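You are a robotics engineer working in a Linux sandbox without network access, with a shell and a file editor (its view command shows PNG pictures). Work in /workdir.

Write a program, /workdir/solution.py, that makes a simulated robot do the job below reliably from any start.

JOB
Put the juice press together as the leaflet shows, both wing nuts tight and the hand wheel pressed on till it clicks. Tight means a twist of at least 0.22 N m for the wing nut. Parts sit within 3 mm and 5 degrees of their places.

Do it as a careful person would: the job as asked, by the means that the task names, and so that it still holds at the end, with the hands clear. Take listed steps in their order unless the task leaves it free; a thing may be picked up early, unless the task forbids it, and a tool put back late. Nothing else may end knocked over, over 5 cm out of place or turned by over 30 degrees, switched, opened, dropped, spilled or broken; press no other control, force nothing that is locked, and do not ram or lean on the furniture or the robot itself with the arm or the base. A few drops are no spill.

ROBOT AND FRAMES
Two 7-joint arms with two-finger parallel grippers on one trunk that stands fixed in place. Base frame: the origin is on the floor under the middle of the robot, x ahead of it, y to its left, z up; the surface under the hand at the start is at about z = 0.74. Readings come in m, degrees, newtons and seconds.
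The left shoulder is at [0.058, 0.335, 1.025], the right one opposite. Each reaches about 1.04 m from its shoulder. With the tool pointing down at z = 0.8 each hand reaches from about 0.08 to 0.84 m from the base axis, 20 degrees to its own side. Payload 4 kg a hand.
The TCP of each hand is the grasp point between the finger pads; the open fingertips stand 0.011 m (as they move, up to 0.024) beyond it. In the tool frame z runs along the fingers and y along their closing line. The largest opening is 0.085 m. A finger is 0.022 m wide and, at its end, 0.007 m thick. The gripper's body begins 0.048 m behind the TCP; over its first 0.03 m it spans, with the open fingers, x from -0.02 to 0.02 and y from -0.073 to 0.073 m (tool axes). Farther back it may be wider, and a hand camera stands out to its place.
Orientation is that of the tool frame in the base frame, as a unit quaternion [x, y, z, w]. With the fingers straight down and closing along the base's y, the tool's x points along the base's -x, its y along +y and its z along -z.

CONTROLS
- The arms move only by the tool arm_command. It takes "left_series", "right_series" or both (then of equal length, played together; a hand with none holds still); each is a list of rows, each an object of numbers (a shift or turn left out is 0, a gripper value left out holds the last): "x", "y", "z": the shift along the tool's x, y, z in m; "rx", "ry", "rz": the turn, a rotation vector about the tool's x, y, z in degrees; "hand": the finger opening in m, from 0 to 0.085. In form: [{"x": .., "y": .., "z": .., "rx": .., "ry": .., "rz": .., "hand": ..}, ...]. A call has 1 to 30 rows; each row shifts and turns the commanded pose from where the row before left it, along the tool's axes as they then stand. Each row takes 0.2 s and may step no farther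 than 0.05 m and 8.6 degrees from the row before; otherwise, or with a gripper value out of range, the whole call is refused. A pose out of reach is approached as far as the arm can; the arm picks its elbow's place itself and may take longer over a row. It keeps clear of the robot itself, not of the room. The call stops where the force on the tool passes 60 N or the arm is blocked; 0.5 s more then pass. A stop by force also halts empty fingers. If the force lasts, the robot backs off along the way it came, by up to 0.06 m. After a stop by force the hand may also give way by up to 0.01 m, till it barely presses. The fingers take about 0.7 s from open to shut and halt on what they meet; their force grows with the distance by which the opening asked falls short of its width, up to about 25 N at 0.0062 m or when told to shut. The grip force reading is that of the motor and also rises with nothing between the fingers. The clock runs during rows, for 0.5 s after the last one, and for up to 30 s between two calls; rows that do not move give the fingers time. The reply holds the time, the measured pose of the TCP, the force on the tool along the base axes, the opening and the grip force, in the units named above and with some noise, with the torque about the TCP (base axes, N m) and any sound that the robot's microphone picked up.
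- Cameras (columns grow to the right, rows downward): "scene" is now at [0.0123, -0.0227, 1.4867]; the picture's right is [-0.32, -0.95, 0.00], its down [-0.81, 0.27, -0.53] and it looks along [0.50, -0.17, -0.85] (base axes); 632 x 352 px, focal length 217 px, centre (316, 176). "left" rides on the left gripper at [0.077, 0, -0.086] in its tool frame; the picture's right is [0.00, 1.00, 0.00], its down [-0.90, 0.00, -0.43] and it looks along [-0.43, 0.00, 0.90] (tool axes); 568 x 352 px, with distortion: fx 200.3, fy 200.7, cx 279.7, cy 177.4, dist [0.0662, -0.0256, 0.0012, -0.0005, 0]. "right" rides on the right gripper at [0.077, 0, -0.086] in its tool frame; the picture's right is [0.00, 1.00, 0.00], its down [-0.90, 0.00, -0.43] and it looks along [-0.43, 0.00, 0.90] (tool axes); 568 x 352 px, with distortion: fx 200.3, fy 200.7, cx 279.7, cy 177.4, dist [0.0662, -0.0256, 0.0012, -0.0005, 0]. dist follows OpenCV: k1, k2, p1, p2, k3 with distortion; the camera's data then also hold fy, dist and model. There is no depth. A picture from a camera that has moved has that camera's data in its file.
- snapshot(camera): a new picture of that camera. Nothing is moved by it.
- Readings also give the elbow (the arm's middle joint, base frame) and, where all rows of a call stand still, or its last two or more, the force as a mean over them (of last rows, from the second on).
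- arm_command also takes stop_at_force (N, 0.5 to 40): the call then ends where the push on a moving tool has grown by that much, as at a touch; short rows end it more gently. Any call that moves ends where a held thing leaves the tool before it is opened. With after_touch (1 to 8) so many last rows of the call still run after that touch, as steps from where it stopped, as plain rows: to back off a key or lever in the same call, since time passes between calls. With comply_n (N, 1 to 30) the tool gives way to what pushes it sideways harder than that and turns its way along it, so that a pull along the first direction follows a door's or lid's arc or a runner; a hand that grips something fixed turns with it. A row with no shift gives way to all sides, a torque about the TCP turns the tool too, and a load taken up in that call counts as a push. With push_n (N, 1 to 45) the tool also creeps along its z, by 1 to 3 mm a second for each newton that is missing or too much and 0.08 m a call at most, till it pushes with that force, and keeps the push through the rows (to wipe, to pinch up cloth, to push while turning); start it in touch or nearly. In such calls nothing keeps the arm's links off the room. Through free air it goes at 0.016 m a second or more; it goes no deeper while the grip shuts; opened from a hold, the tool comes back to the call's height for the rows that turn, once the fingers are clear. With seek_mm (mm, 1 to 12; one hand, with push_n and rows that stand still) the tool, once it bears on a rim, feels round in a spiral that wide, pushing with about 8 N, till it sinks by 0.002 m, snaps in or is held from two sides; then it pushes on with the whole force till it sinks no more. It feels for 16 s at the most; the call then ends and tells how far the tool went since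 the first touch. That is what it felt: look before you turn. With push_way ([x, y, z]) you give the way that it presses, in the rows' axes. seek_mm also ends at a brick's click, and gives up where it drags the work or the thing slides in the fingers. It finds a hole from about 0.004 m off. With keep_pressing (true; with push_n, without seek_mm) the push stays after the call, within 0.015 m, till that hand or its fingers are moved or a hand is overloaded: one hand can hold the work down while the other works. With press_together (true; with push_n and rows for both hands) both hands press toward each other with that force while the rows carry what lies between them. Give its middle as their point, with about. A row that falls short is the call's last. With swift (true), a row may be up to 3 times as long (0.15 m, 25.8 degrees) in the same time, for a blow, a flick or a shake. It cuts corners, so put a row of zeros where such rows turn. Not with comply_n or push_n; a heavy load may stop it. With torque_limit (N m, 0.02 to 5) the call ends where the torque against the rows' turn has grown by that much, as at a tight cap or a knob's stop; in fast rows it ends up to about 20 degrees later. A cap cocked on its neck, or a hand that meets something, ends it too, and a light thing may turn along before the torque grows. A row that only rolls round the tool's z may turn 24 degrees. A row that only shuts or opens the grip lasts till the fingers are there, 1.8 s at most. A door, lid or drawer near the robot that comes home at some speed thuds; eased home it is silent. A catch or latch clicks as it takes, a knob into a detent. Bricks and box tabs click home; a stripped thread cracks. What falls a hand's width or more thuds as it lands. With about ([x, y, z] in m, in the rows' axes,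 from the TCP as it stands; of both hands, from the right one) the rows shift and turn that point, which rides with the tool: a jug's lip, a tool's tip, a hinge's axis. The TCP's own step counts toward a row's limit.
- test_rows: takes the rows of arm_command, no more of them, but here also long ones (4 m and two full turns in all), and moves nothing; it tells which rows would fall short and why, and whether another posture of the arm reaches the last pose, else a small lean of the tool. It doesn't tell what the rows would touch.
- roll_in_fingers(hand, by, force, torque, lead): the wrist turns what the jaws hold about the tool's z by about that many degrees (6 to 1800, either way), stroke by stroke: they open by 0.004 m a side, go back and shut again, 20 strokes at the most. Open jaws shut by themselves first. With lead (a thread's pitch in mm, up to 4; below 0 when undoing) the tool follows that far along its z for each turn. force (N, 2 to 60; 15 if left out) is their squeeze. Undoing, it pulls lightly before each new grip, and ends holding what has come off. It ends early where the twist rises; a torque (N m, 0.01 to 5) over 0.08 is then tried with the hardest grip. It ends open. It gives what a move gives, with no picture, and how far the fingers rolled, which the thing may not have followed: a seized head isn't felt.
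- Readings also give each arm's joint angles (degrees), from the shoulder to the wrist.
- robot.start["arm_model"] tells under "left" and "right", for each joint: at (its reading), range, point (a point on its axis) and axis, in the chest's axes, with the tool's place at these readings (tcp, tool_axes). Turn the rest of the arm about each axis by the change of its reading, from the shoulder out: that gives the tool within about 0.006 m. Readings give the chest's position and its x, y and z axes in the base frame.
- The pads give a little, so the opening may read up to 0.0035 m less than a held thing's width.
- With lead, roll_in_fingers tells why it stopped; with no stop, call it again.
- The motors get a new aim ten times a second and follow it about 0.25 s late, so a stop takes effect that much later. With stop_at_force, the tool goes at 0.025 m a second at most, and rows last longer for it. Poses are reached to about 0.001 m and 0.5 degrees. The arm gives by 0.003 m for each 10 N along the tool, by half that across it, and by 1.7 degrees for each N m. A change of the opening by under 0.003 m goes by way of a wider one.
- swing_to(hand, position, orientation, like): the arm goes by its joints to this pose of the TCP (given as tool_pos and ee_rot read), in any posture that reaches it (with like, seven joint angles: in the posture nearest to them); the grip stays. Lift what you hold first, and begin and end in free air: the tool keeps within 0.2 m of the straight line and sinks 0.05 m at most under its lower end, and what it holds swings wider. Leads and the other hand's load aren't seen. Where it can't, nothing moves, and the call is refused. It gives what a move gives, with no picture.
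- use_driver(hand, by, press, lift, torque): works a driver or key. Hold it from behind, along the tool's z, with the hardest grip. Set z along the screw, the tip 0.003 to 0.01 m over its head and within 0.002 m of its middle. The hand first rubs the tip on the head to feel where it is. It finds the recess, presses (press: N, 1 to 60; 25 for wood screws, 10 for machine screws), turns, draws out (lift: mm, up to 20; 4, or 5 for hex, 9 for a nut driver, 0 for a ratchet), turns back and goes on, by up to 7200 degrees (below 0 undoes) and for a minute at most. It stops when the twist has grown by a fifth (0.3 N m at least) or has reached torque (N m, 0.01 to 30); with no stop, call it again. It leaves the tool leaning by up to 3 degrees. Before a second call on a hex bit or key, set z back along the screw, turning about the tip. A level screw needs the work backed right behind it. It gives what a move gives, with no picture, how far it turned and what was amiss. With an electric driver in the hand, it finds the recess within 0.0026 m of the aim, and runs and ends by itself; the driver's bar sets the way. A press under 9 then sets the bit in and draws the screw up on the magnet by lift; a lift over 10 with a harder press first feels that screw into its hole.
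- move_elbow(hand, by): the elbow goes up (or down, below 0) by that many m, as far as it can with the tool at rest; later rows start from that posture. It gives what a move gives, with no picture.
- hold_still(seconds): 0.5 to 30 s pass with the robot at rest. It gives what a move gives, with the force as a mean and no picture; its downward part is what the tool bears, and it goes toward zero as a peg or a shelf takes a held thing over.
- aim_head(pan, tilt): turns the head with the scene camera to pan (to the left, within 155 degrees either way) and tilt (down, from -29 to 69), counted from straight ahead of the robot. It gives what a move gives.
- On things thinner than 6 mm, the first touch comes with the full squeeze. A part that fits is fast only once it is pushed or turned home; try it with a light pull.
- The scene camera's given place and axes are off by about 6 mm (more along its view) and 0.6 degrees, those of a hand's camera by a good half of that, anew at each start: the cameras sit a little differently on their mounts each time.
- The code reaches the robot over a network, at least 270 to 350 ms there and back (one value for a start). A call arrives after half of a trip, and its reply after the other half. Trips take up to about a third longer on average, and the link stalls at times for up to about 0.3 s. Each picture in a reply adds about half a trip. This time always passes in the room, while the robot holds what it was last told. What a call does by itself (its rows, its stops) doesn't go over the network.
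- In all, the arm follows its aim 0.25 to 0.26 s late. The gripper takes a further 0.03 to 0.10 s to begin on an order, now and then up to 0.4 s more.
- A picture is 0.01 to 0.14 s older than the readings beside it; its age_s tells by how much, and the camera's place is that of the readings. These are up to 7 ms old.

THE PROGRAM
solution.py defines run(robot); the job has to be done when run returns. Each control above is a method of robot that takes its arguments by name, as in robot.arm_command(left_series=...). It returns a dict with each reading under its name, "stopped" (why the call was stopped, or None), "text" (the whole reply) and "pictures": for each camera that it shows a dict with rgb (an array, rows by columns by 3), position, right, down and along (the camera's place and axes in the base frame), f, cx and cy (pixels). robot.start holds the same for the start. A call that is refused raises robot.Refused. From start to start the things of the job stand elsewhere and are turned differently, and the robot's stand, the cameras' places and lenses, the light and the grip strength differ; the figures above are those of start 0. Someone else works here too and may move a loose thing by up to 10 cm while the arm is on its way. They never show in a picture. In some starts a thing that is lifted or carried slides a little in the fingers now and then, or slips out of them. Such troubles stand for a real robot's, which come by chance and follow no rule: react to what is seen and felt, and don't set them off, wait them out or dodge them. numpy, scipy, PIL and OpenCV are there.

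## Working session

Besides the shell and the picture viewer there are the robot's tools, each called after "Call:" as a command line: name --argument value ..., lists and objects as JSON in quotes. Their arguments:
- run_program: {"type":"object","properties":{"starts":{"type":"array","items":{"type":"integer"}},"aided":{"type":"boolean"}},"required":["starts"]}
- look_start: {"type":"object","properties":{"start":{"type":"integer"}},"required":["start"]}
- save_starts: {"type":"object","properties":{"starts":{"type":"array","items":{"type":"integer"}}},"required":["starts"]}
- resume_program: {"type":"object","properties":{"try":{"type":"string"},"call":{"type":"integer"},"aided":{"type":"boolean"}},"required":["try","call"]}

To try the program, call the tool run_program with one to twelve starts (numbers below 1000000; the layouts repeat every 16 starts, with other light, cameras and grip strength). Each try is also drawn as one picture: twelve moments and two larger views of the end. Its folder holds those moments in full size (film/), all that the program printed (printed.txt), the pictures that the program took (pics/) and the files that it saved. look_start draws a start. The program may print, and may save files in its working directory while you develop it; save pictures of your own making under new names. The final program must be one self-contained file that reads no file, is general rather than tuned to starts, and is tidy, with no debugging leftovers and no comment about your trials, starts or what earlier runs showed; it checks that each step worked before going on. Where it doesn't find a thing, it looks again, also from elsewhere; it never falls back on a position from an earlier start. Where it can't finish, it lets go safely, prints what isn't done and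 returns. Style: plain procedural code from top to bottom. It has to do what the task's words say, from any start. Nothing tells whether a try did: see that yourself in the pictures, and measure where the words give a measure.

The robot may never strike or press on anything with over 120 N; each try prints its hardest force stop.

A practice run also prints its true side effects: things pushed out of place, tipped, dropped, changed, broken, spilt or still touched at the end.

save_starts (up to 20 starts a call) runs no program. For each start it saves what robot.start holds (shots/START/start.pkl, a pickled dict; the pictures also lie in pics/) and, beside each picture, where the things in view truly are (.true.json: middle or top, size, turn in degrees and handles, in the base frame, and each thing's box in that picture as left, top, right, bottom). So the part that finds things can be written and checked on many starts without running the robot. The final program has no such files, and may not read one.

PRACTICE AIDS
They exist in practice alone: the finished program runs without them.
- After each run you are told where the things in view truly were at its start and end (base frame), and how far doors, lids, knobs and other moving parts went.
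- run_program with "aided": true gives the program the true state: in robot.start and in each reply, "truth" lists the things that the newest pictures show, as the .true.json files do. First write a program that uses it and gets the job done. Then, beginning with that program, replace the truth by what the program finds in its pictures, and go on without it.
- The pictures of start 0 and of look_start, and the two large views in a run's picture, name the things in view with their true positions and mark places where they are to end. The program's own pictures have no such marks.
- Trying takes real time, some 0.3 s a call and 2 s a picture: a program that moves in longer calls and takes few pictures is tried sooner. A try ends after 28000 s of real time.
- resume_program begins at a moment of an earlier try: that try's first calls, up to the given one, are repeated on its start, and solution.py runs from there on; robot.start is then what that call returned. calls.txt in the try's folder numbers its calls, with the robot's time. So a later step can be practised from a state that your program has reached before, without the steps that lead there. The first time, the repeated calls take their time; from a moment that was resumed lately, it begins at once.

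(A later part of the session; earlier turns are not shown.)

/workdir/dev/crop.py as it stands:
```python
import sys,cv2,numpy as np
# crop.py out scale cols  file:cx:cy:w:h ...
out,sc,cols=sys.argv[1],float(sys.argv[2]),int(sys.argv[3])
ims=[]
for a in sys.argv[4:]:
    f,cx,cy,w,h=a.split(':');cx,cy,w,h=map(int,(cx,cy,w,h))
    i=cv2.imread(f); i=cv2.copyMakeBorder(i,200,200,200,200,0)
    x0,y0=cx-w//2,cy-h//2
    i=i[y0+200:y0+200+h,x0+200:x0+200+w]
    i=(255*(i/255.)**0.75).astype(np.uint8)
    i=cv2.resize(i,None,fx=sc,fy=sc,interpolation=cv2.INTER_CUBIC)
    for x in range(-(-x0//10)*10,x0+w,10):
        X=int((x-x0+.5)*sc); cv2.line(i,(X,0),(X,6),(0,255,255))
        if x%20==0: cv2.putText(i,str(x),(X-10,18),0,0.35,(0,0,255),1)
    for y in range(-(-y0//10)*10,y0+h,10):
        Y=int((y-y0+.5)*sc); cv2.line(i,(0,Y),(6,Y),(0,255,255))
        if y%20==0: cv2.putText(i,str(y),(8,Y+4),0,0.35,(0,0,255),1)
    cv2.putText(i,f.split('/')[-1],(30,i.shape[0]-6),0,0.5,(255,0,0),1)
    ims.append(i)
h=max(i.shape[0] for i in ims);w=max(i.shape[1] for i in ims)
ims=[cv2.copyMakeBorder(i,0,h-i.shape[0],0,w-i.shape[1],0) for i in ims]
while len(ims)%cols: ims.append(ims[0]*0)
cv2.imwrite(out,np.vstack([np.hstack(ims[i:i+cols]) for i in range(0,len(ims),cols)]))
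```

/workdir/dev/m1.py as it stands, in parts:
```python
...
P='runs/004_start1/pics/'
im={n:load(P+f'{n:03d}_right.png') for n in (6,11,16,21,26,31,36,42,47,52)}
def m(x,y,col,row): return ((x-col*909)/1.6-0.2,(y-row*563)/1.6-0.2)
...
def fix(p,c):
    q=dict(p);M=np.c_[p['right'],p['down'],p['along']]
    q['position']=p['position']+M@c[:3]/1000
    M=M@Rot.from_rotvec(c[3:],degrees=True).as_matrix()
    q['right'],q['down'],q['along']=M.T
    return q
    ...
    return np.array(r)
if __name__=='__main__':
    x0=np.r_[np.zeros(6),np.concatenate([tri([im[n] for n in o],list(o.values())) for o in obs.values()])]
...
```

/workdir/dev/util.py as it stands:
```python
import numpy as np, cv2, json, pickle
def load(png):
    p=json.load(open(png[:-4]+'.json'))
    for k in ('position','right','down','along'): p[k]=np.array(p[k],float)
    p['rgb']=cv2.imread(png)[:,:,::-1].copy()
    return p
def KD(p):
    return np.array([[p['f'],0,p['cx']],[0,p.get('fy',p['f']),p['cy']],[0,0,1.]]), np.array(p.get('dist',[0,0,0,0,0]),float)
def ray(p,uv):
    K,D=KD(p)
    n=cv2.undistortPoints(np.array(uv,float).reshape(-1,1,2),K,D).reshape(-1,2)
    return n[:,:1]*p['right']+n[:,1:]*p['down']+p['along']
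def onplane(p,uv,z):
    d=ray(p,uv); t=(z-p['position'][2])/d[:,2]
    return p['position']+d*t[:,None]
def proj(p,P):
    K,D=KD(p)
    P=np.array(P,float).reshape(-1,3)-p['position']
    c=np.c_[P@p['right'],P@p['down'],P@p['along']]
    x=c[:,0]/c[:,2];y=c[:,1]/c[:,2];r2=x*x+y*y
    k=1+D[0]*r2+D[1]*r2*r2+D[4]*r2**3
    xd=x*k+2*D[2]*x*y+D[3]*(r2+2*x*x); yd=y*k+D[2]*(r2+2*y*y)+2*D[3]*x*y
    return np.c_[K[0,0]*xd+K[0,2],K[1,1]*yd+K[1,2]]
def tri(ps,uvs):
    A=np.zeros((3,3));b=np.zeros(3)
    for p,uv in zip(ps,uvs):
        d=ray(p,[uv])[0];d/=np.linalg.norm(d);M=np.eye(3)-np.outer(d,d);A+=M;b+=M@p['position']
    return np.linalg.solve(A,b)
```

```bash
cd /workdir; cat > dev/m2.py <<'EOF'
import sys;sys.path.insert(0,'dev')
from m1 import *
c=np.array([-2.2313,-2.4514,-0.1059,-0.3337,0.1181,0.0643])
def L(n): return fix(load(P+f'{n:03d}_right.png'),c)
def rect(p,o,ax,ay,w,h,res):
    u,v=np.meshgrid((np.arange(w)-w/2)*res,(np.arange(h)-h/2)*res)
    pts=np.array(o)+u[...,None]*np.array(ax)+v[...,None]*np.array(ay)
    uv=proj(p,pts).astype(np.float32).reshape(h,w,2)
    return cv2.remap(p['rgb'],uv[...,0],uv[...,1],cv2.INTER_CUBIC)
def grid(i,res,step=0.01):
    i=(255*(i/255.)**0.75).astype(np.uint8)[:,:,::-1].copy();h,w=i.shape[:2]
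    for k in range(-30,31):
        X=int(round(w/2+k*step/res));Y=int(round(h/2+k*step/res))
        for j in range(-30,31):
            cv2.circle(i,(X,int(round(h/2+j*step/res))),1,(0,255,0),-1)
        cv2.putText(i,str(int(k*step*1000)),(X-8,12),0,0.35,(255,0,0),1);cv2.putText(i,str(int(k*step*1000)),(0,Y+4),0,0.35,(255,0,0),1)
    return i
if __name__=='__main__':
    for z in (0.776,0.778,0.780,0.782,0.784,0.786):
        a=np.array([rect(L(n),[0.5207,-0.1085,z],[0,-1,0],[-1,0,0],500,500,0.0004) for n in (6,11,16,21,26,31,36,47)]).astype(float)[...,0]
        r=np.hypot(*np.meshgrid(np.arange(500)-250,np.arange(500)-250))*0.4
        hp=np.array([x-cv2.GaussianBlur(x,(0,0),8) for x in a])
        print(z,[round(float(hp.mean(0)[(r>lo)&(r<hi)].std()),2) for lo,hi in((50,58),(58,64),(64,72),(78,92))])
    a=np.mean([rect(L(n),[0.5207,-0.1085,0.782],[0,-1,0],[-1,0,0],1400,1400,0.00018) for n in (6,11,16,36,47)],0)
    cv2.imwrite('pics/a.png',grid(a,0.00018))
EOF
python3 dev/m2.py
```

```text
0.776 [7.12, 10.51, 13.2, 16.8]
0.778 [9.56, 13.35, 16.17, 17.45]
0.78 [12.27, 15.72, 18.68, 16.39]
0.782 [13.67, 17.0, 18.81, 14.37]
0.784 [12.36, 16.58, 15.79, 12.28]
0.786 [9.91, 14.8, 11.92, 10.53]
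```

View /workdir/pics/a.png

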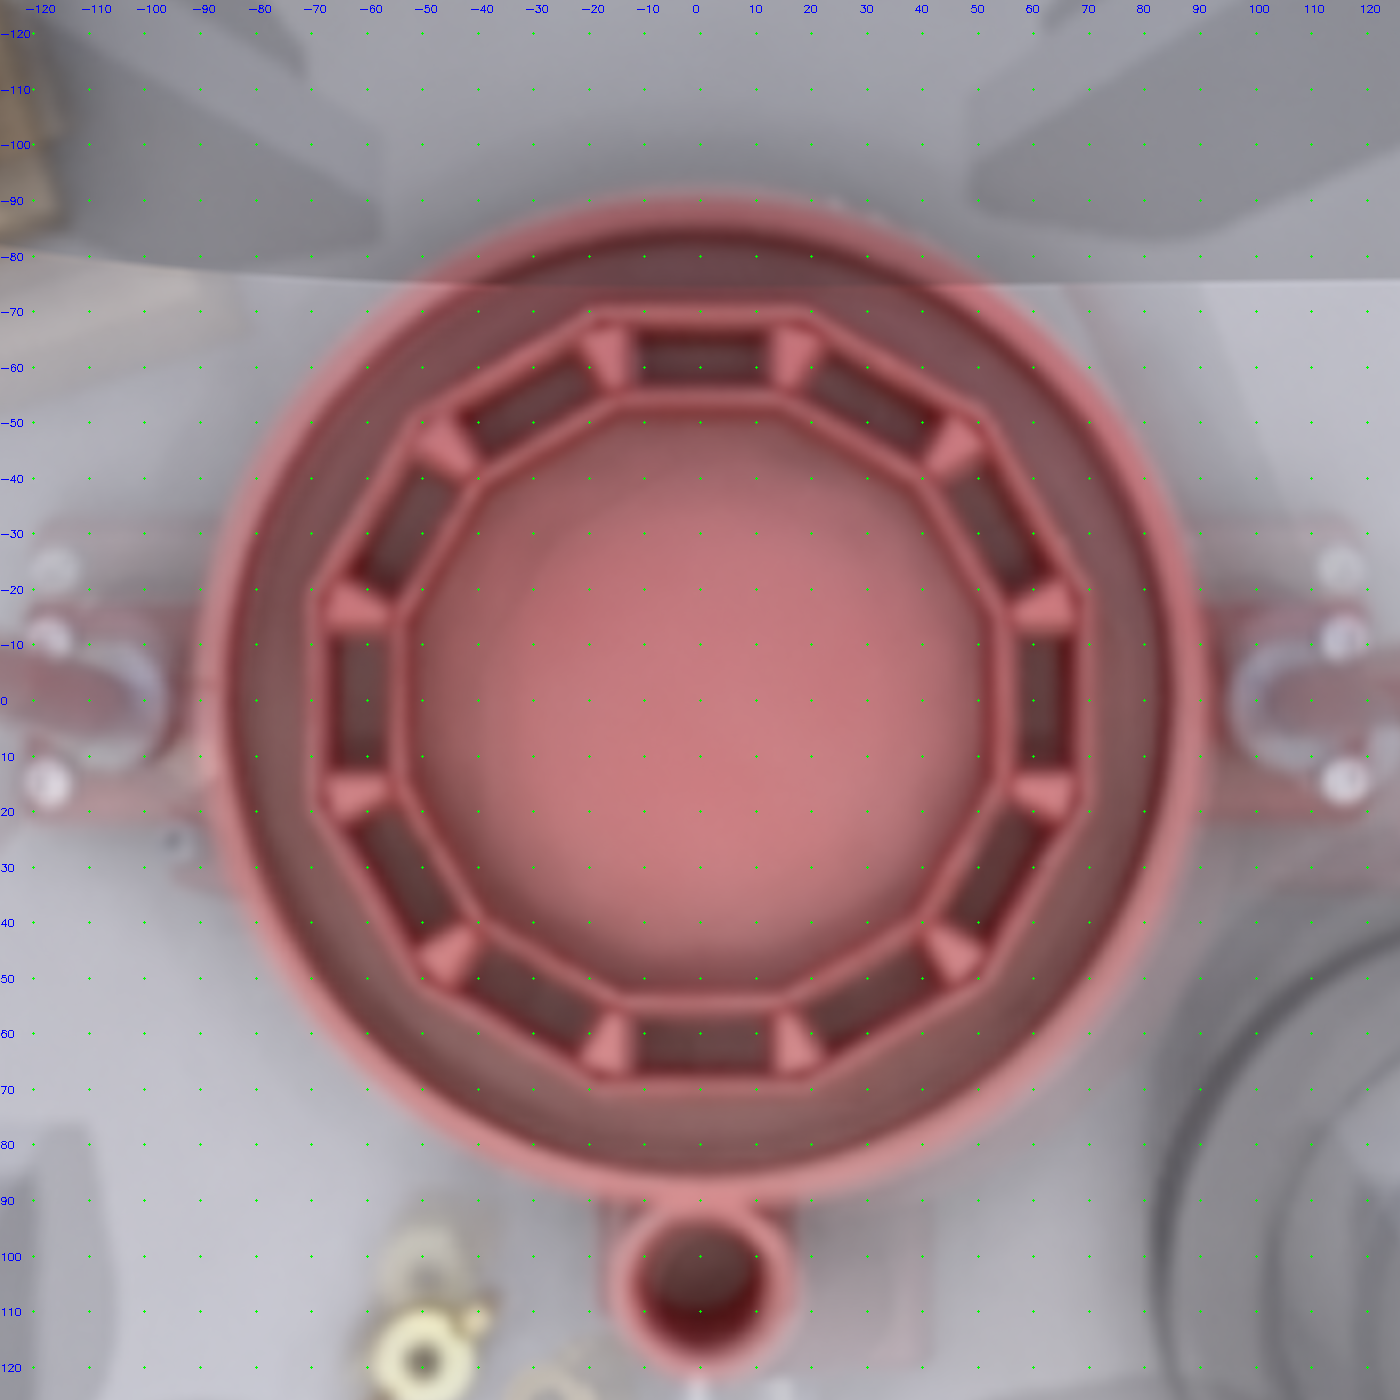

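```bash
cd /workdir; P=runs/004_start1/pics; python3 dev/crop.py pics/a.png 8 3 $P/095_right.png:282:180:66:70 $P/099_right.png:282:185:66:90 $P/105_right.png:282:180:66:70 $P/095_right.png:160:185:66:70 $P/095_right.png:405:185:66:70  $P/105_right.png:280:55:66:70 $P/052_right.png:550:200:66:70 $P/021_right.png:40:265:66:70 $P/036_right.png:508:226:66:70
```

```text
(no output)
```

View /workdir/pics/a.png

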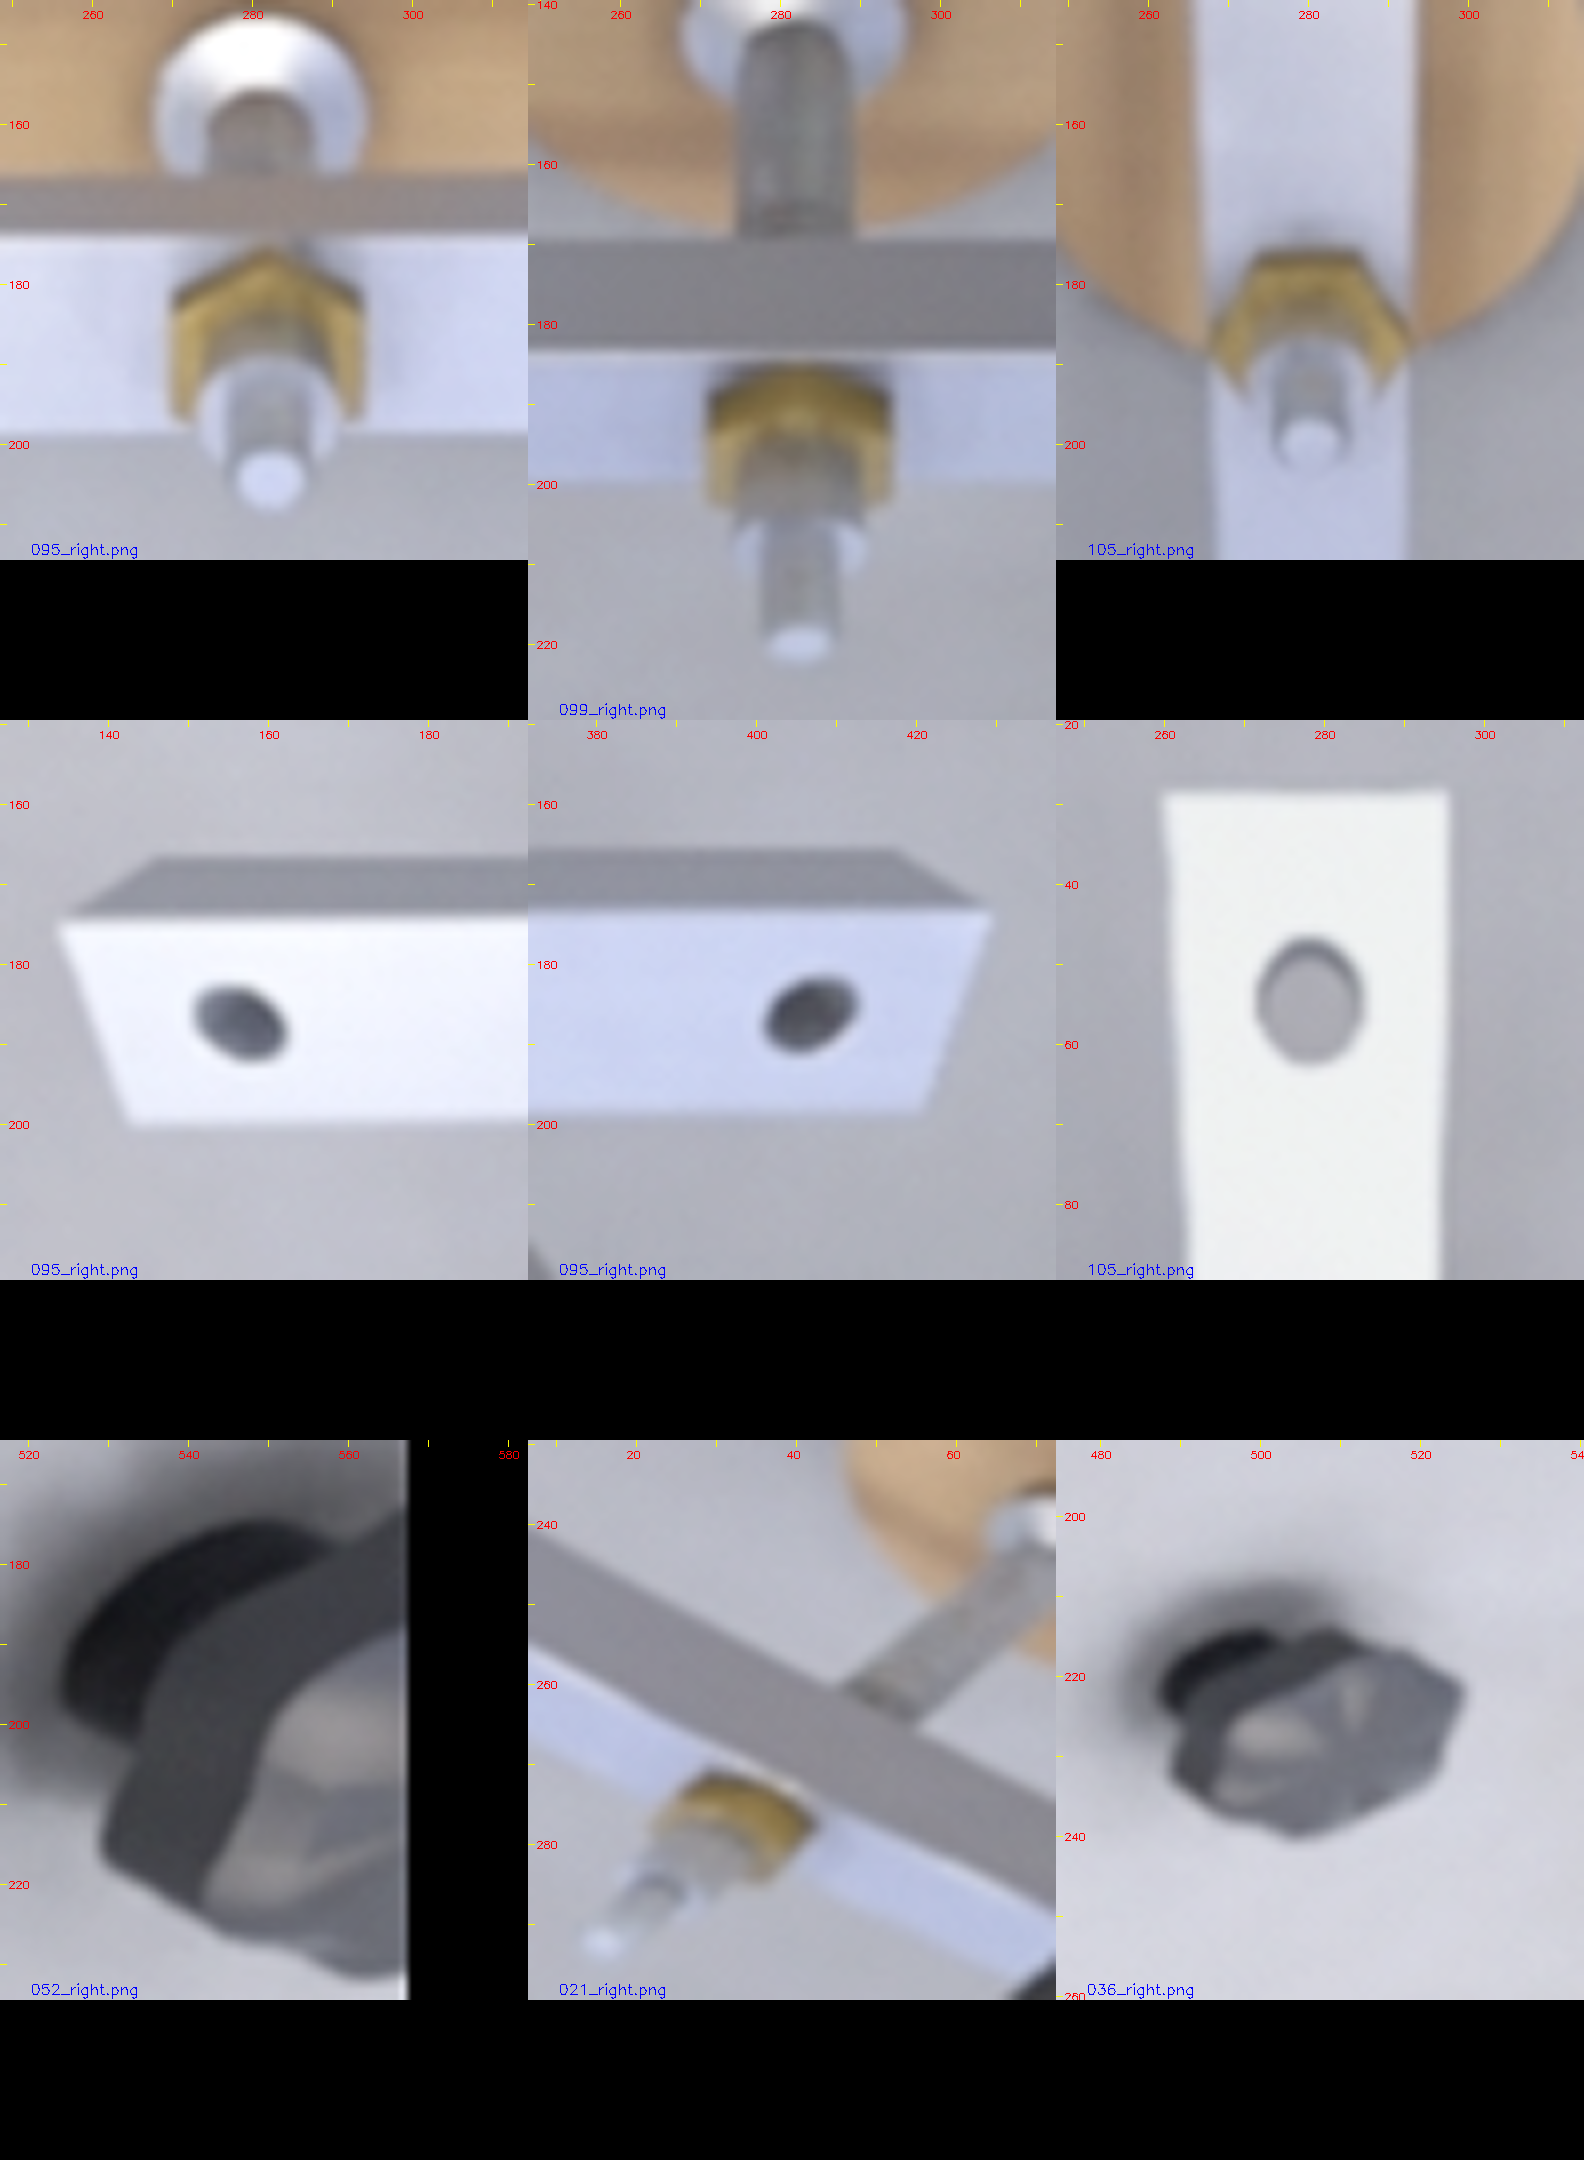

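```bash
cd /workdir; cat > dev/m3.py <<'EOF'
import sys;sys.path.insert(0,'dev')
from m2 import *
def T(name,o,f=L):
    ps=[f(n) for n in o];X=tri(ps,list(o.values()))
    print(name,X,np.round([np.linalg.norm(proj(p,X)[0]-uv) for p,uv in zip(ps,o.values())],1),'mm/px',np.round([1000*(X-p['position'])@p['along']/200.3 for p in ps],3)); return X
a=T('holeA',{95:(156.3,187.3),99:((1021-795)/1.4-.15,270/1.4-.15),105:(278.1,54.4)})
b=T('holeB',{95:(406.6,186.2),99:((1361-795)/1.4-.15,269.5/1.4-.15),105:(393.5/1.4-.15,(862.5-493)/1.4-.15)})
print((a+b)/2,np.linalg.norm(a-b))
T('pin',{95:(282.3,204.2),99:(282.2,219.6),105:(280.1,199.7),21:(16,292.3)})
T('shoulder',{95:(281.8,196.5),99:(282.2,207.5)})
T('corner top',{95:(133.8,174.5),99:((987-795)/1.4,257/1.4),105:(259.6,28.3)})
T('corner top2',{95:(142.3,200),105:(295.5,28.2)})
T('corner low',{95:(146,166.5),99:((999-795)/1.4,238/1.4)})
T('hex top corner',{95:(282,179.5),99:(282.3,196)})
T('wheel apex',{63:(279.3,184.5),68:(281.7,182.5),73:(282.5,186)})
T('nut top',{79:(294.3,178.9),83:(292.7,179.2),88:(282,173.8)})
T('wing top',{79:(312.8,164.5),83:(310,172.3),88:(295.5,193)})
T('wing top',{79:(278.2,194),83:(277,196.5),88:(264.5,168)})
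Ll=lambda n:load(P+f'{n:03d}_left.png')
T('str knob',{124:(282.2,173),128:(279.7,186),133:(279.3,192.5)},Ll)
T('str flange',{124:(282.2,173.3),128:(279.7,176.5),133:(279.3,180)},Ll)
EOF
python3 dev/m3.py
```

```text
holeA [ 0.56   -0.557   0.8263] [0.2 0.2 0.2] mm/px [0.911 0.941 0.769]
holeB [ 0.7253 -0.406   0.8263] [0.4 0.1 0.3] mm/px [0.914 0.94  1.268]
[ 0.6427 -0.4815  0.8263] 0.22386139688757822
pin [ 0.6426 -0.4818  0.8542] [0.3 0.6 0.1 0.4] mm/px [0.788 0.852 0.894 1.474]
shoulder [ 0.6426 -0.4819  0.8428] [0.1 0.1] mm/px [0.84  0.889]
corner top [ 0.5443 -0.5765  0.8117] [10.6  5.4 17.1] mm/px [0.985 1.002 0.779]
corner top2 [ 0.5521 -0.5565  0.8487] [12.3 15.3] mm/px [0.798 0.657]
corner low [ 0.5407 -0.5563  0.8105] [0.4 0.4] mm/px [0.952 0.939]
hex top corner [ 0.6326 -0.4708  0.8407] [0.2 0.2] mm/px [0.816 0.838]
wheel apex [ 0.3913 -0.4978  0.7655] [1.  1.3 0.9] mm/px [0.717 0.769 0.784]
nut top [ 0.4188 -0.6045  0.7501] [0.3 0.2 0. ] mm/px [0.743 0.795 0.768]
wing top [ 0.4239 -0.6138  0.7721] [ 7.1 14.7 21.6] mm/px [0.633 0.686 0.657]
wing top [ 0.4156 -0.5967  0.7507] [12.2 14.5 25.4] mm/px [0.74  0.799 0.793]
str knob [0.4645 0.2834 0.769 ] [2.1 1.2 1.2] mm/px [0.679 0.728 0.748]
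str flange [0.4648 0.2832 0.7551] [1.6 0.3 1.3] mm/px [0.748 0.79  0.798]
```

```bash
cd /workdir; cat > dev/ylib.py <<'EOF'
import numpy as np, cv2, pickle, time
from scipy.spatial.transform import Rotation as Rot
np.set_printoptions(precision=4,suppress=True,linewidth=170)
S={}
SH={'left':np.array([0.058,0.335,1.025]),'right':np.array([0.058,-0.335,1.025])}
def wrap(a): return (a+180)%360-180
def note(r,h=None,tag=''):
    S['r']=r
    if h:
        known=('time','left_','right_','chest','head pan','left joints','right joints')
        extra=[l for l in r['text'].split('\n') if not l.startswith(known)]
        p,y,l=state(h)
        print(f"{tag:10s} t{r['time']:.1f} {h[0]} p{p*1000} y{y:.2f} l{l:.2f} side{np.degrees(np.arcsin(pose(h)[1][2,1])):.2f} F{r[h+'_wrist_force']} T{r[h+'_wrist_torque']} w{r[h+'_gripper_width']} g{r[h+'_finger_force']} q{np.round(r[h+'_joint angles']).astype(int)}",r['stopped'] or '',extra or '')
    return r
def pose(h):
    r=S['r']; return np.array(r[h+'_tool_pos'],float), Rot.from_quat(r[h+'_ee_rot']).as_matrix()
def tool(yaw,lean=0): return Rot.from_euler('ZY',[yaw,180-lean],degrees=True).as_matrix()
def heading(h,p): return np.degrees(np.arctan2(p[1]-SH[h][1],p[0]-SH[h][0]))
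def unwrapped(h,p,yaw,lean):
    hd=heading(h,p-0.309*tool(yaw,lean)[:,2]); return hd+180+wrap(yaw-hd-180)
def state(h):
    p,R=pose(h); yaw=np.degrees(np.arctan2(-R[0,1],R[1,1]))
    lean=np.degrees(np.arctan2(-R[2,0],-R[2,2]))
    return p,unwrapped(h,p,yaw,lean),lean
def rows_for(p0,R0,poses):
    rows=[]
    for p,R in poses:
        d=R0.T@(p-p0); rv=Rot.from_matrix(R0.T@R).as_rotvec(degrees=True)
        rows.append(dict(zip(('x','y','z','rx','ry','rz'),map(float,np.r_[d,rv])))); p0,R0=p,R
    return rows
def go(h,*ways,hand=None,step=0.04,tag='go',still=0,**kw):
    p0,R0=pose(h); cur=state(h); poses=[]
    for w in ways:
        p=np.array(w[0],float); lean=w[2] if len(w)>2 else cur[2]; yaw=unwrapped(h,p,w[1],lean) if len(w)>1 else cur[1]
        n=max(1,int(np.ceil(max(np.linalg.norm(p-cur[0])/step,np.hypot(yaw-cur[1],lean-cur[2])/7.8))))
        for t in np.arange(1,n+1)/n: poses.append((cur[0]+t*(p-cur[0]),tool(cur[1]+t*(yaw-cur[1]),cur[2]+t*(lean-cur[2]))))
        cur=(p,yaw,lean)
    rows=rows_for(p0,R0,poses)+[{'x':0.0} for _ in range(still)]
    if hand is not None: rows[0]['hand']=hand
    for i in range(0,len(rows),30):
        r=note(S['robot'].arm_command(**{h+'_series':rows[i:i+30]},**kw),h,tag)
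        if r['stopped']: break
    return r
def cmd(h,rows,tag='cmd',**kw): return note(S['robot'].arm_command(**{h+'_series':rows},**kw),h,tag)
def grip(h,w): return cmd(h,[{'hand':w}],'grip')
def snap(c,names=()):
    r=S['robot'].snapshot(camera=c)
    for t in r.get('truth',[]):
        if any(n in t['name'] for n in names): print('   truth',t['name'],t['centre'],t['yaw'],t['tilt'],t['foot_top_z'])
    return r
def begin(robot): S['robot']=robot; note(robot.start)
def posture(h,p,yaw,lean):
    R=tool(yaw,lean); w=np.array(p)-0.309*R[:,2]-SH[h]; a,b=0.4208,0.3143
    d=min(np.linalg.norm(w),0.734); hd=np.arctan2(w[1],w[0])
    j4=np.arccos((d*d-a*a-b*b)/(2*a*b)); j2=np.arctan2(np.hypot(w[0],w[1]),w[2])-np.arctan2(b*np.sin(j4),a+b*np.cos(j4))
    F=Rot.from_euler('ZY',[hd,j2+j4]).as_matrix()
    j5,j6,j7=Rot.from_matrix(F.T@R).as_euler('ZYZ',degrees=True)
    hd,j2,j4=np.degrees([hd,j2,j4]); j7=wrap(j7)
    return [hd,j2,0,j4,-j5,j6,-j7] if h=='right' else [-hd,j2,0,j4,j5,j6,j7]
def swing(h,p,yaw,lean=0):
    q=posture(h,p,yaw,lean); print('like',np.round(q))
    return note(S['robot'].swing_to(hand=h,position=[float(v) for v in p],orientation=[float(v) for v in Rot.from_matrix(tool(yaw,lean)).as_quat()],like=[float(v) for v in q]),h,'swing')
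EOF
python3 -c "
import sys;sys.path.insert(0,'dev')
from ylib import *
print(np.round(posture('right',[0.359,-0.5,1.08],180,-25.5)),'[-44.  -9.   1. 114. -21.  58.  54.]')
print(np.round(posture('right',[0.392,-0.512,1.08],90,19.5)),'[-41.  18.  -1.  82. -14.  93. -49.]')
print(np.round(posture('left',[0.349,0.157,1.08],180,-25.5)),'[ 46. -10.  -1. 114.  21.  59. -56.]')
print(np.round(posture('left',[0.614,0.219,1.08],-72,19.5)),'[  -0.   30.   -2.   64.  -17.   80. -108.]')
import json
st=[t['centre'] for t in json.load(open('shots/1/pics/000_scene.true.json'))['things'] if t['name']=='oak stave']
st=np.array(st)[:,:2]; print(st.mean(0), st[:6].mean(0)-st[6:].mean(0), (st[5]-st[0]+st[11]-st[6])/10)
"
```

```text
[ -44.   -9.    0.  114.  -21.   58. -127.] [-44.  -9.   1. 114. -21.  58.  54.]
[-40.  17.   0.  83. -15.  93. 131.] [-41.  18.  -1.  82. -14.  93. -49.]
[ 48.  -9.   0. 114.  22.  59. 123.] [ 46. -10.  -1. 114.  21.  59. -56.]
[  2.  30.   0.  63. -19.  80.  72.] [  -0.   30.   -2.   64.  -17.   80. -108.]
[0.6346 0.1536] [-0.0665 -0.0212] [ 0.0123 -0.0381]
```

```bash
cd /workdir; sed -i 's/j7=wrap(j7)/j7=wrap(j7+180)/' dev/ylib.py; cat dev/ylib.py > solution.py; cat >> solution.py <<'EOF'
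B=np.array([0.5207,-0.1085,0]); Z=np.array([0,0,1.])
def u(a): return np.array([np.cos(np.radians(a)),np.sin(np.radians(a)),0])
def run(robot):
    begin(robot)
    swing('right',[0.3,-0.55,1.1],150)
    h='left'
    P=np.array([0.382,0.157,0])
    swing(h,P+Z*0.95,150)
    go(h,(P+Z*0.82,150,0),hand=0.05)
    for i in range(2): cmd(h,[{'x':0.0}],'zero')
    for i in range(2): go(h,(P+Z*0.82,150,0),tag='again')
    go(h,(P+Z*0.773,150,0),step=0.02)
    grip(h,0.0); snap(h,['plate'])
    go(h,(P+Z*0.87,150,0),still=3); snap(h,['plate'])
    go(h,(np.array([0.38,-0.05,0.87]),170,0),(B+Z*0.84,180,0))
    go(h,(B+Z*0.83,180,0)); snap(h,['plate'])
    go(h,(B+Z*0.77,180,0),stop_at_force=4)
    grip(h,0.04)
    go(h,(B+Z*0.9,180,0),(np.array([0.38,-0.05,0.9]),170,0)); snap(h,['plate'])
    P=np.array([0.463,0.284,0])
    go(h,(P+Z*0.9,170,0),(P+Z*0.81,170,0))
    go(h,(P+Z*0.785,170,0))
    grip(h,0.0); snap(h,['strainer'])
    K=np.array([0.4135,-0.1083,0])
    go(h,(P+Z*0.87,170,0),(np.array([0.38,0.0,0.87]),130,0),(K+Z*0.84,90,0)); snap(h,['strainer'])
    go(h,(K+Z*0.828,90,0))
    go(h,(K+Z*0.79,90,0),stop_at_force=4)
    grip(h,0.03)
    go(h,(K+Z*0.9,90,0)); snap(h,['strainer'])
    C=np.array([0.6346,0.1536,0]); ry=-72.1
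    def slot(i): return C+u(ry)*0.04*(i%6-2.5)+u(ry+90)*0.035*(1 if i>5 else -1)
    go(h,(K+Z*1.0,90,0))
    # width grip for the pockets by the posts
    for i,a in ((5,-90),(0,90),(1,0),(2,180),(3,30)):
        wide=a in (90,-90)
        yaw=ry+270 if wide else ry+180
        zg=0.858 if wide else 0.851
        s=slot(i)
        go(h,(s+Z*0.98,yaw,0),(s+Z*0.885,yaw,0),hand=0.031 if wide else 0.022)
        go(h,(s+Z*0.88,yaw,0))
        go(h,(s+Z*zg,yaw,0),stop_at_force=5)
        grip(h,0.0)
        go(h,(s+Z*0.97,yaw,0)); snap(h)
        p=B+u(a)*0.062; y2=a if wide else a+90
        if not wide and abs(wrap(y2-140))>100: y2+=180
        if a==30: y2=a+90
        go(h,(np.array([0.5,0.12,1.06]),yaw,0),(p*0.5+np.array([0.45,0,0])*0.5+Z*1.06,y2,0),(p+Z*0.99,y2,0),(p+Z*0.9,y2,0))
        go(h,(p+Z*(zg+0.037),y2,0)); snap(h)
        r=go(h,(p+Z*(zg-0.005),y2,0),stop_at_force=4)
        if r[h+'_tool_pos'][2]>zg+0.02:
            cmd(h,[{'x':0.0}]*3,'seek',push_n=8,seek_mm=3)
        grip(h,0.031 if wide else 0.02)
        go(h,(p+Z*0.97,y2,0)); snap(h,['stave'])
        go(h,(p*0.5+np.array([0.45,0,0])*0.5+Z*1.04,y2,0))
EOF
```

```text
(no output)
```

Call:
run_program --starts '[1]' --aided true

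```text
start 1: the program ran to its end; ended at 196 s after 103 calls; force stops 0; side effects: none; picture: runs/005_start1/film.png
truly, at the start (base frame, m): drain plate middle [0.382, 0.157, 0.755], turned 49.0 degrees; juice strainer middle [0.463, 0.284, 0.757], turned 99.0 degrees; oak stave middle [0.571, 0.238, 0.802], turned -72.0 degrees; oak stave middle [0.583, 0.2, 0.802], turned -72.0 degrees; oak stave middle [0.595, 0.162, 0.802], turned -72.0 degrees; oak stave middle [0.607, 0.124, 0.802], turned -72.0 degrees; oak stave middle [0.62, 0.086, 0.802], turned -72.0 degrees; oak stave middle [0.632, 0.048, 0.802], turned -72.0 degrees; oak stave middle [0.637, 0.26, 0.802], turned -72.0 degrees; oak stave middle [0.649, 0.221, 0.802], turned -72.0 degrees; oak stave middle [0.662, 0.183, 0.802], turned -72.0 degrees; oak stave middle [0.674, 0.145, 0.802], turned -72.0 degrees; oak stave middle [0.686, 0.107, 0.802], turned -72.0 degrees; oak stave middle [0.699, 0.069, 0.802], turned -72.0 degrees; basket hoop middle [0.406, -0.276, 0.749], turned -8.0 degrees; press head middle [0.642, -0.483, 0.798], turned -138.0 degrees
truly, at the end (base frame, m): drain plate middle [0.521, -0.108, 0.783], turned 79.0 degrees; juice strainer middle [0.413, -0.109, 0.779], turned 18.0 degrees; oak stave middle [0.52, -0.047, 0.818], turned -180.0 degrees; oak stave middle [0.582, -0.109, 0.818], turned -90.0 degrees; oak stave middle [0.458, -0.109, 0.818], turned -90.0 degrees; oak stave middle [0.574, -0.079, 0.818], turned -60.0 degrees; oak stave middle [0.619, 0.086, 0.802], turned -73.0 degrees; oak stave middle [0.52, -0.172, 0.818], turned 0.0 degrees; oak stave middle [0.637, 0.26, 0.802], turned -72.0 degrees; oak stave middle [0.649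, 0.221, 0.802], turned -72.0 degrees; oak stave middle [0.661, 0.183, 0.802], turned -72.0 degrees; oak stave middle [0.674, 0.145, 0.802], turned -72.0 degrees; oak stave middle [0.686, 0.107, 0.802], turned -72.0 degrees; oak stave middle [0.698, 0.069, 0.802], turned -72.0 degrees; basket hoop middle [0.406, -0.276, 0.749], turned -8.0 degrees; press head middle [0.642, -0.483, 0.798], turned -138.0 degrees
 l p[607.8 123.7 851.8] y108.23 l-0.41 side-0.02 F[-0.3, 0.0, 0.1] T[-0.01, 0.0, 0.0] w0.0101 g42.5 q[ 13  48 -15  71  12  62  43]  
go         t164.1 l p[605.5 122.9 970.5] y107.66 l0.09 side0.07 F[-0.5, 0.1, -0.9] T[0.02, 0.0, 0.0] w0.0101 g42.6 q[ 14  42 -16  60  11  79  45]  
go         t168.3 l p[577.3 -76.5 899.4] y120.15 l0.06 side-0.10 F[0.5, -0.2, -0.8] T[0.0, 0.0, -0.02] w0.0101 g43.0 q[ 34  57 -13  43  11  81  17]  
go         t169.4 l p[574.3 -77.9 888. ] y120.15 l0.11 side-0.20 F[-1.0, -0.1, -0.4] T[0.01, -0.03, -0.02] w0.0101 g42.9 q[ 34  57 -13  45  11  79  16]  
go         t171.5 l p[574.3 -77.9 883.3] y120.16 l-0.00 side0.00 F[0.5, -1.1, 0.9] T[-0.06, 0.01, -0.01] w0.0101 g43.5 q[ 34  57 -13  46  11  78  17] stopped in row 1 (left hand): the force on the tool changed by as much as was asked; the commanded pose now lies on the row's line, as far along as the tool got ["stopped in row 1 (left hand): the force on the tool changed by as much as was asked; the commanded pose now lies on the row's line, as far along as the tool got"]
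seek       t189.9 l p[575.4 -79.2 870.2] y119.33 l0.35 side0.07 F[-2.9, 2.1, 8.7] T[0.2, 0.25, 0.04] w0.0101 g43.0 q[ 34  58 -12  45  11  78  17]  ['the left tool went since the first touch: [0.0013, -0.0013, -0.0003]']
grip       t191.6 l p[575.5 -79.4 870. ] y119.43 l0.40 side0.23 F[0.0, 0.9, -0.3] T[-0.01, 0.01, 0.01] w0.0194 g0.1 q[ 34  58 -12  45  11  78  18]  
go         t193.0 l p[574.  -77.6 965.9] y120.41 l-0.14 side-0.21 F[0.5, 0.3, -1.5] T[0.0, 0.02, 0.01] w0.0194 g0.2 q[ 35  55 -12  35  10  90  18]  
   truth oak stave [0.52, -0.047, 0.818] -180.0 0 [0.768, 0.868]
   truth oak stave [0.582, -0.109, 0.818] -90.0 0 [0.768, 0.868]
   truth oak stave [0.458, -0.109, 0.818] -90.0 0 [0.768, 0.868]
   truth oak stave [0.574, -0.079, 0.818] -60.0 0 [0.768, 0.868]
   truth oak stave [0.619, 0.086, 0.802] -73.0 0 [0.752, 0.852]
   truth oak stave [0.52, -0.172, 0.818] 0.0 0 [0.768, 0.868]
   truth oak stave [0.637, 0.26, 0.802] -72.0 0 [0.752, 0.852]
   truth oak stave [0.649, 0.221, 0.802] -72.0 0 [0.752, 0.852]
   truth oak stave [0.661, 0.183, 0.802] -72.0 0 [0.752, 0.852]
   truth oak stave [0.674, 0.145, 0.802] -72.0 0 [0.752, 0.852]
   truth oak stave [0.686, 0.107, 0.802] -72.0 0 [0.752, 0.852]
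   truth oak stave [0.698, 0.069, 0.802] -72.0 0 [0.752, 0.852]
go         t195.7 l p[ 512.   -40.1 1038.6] y120.41 l-0.14 side-0.21 F[0.3, 0.1, -0.6] T[0.0, 0.02, 0.01] w0.0194 g0.0 q[ 34  40 -13  50   9  90  16]
```

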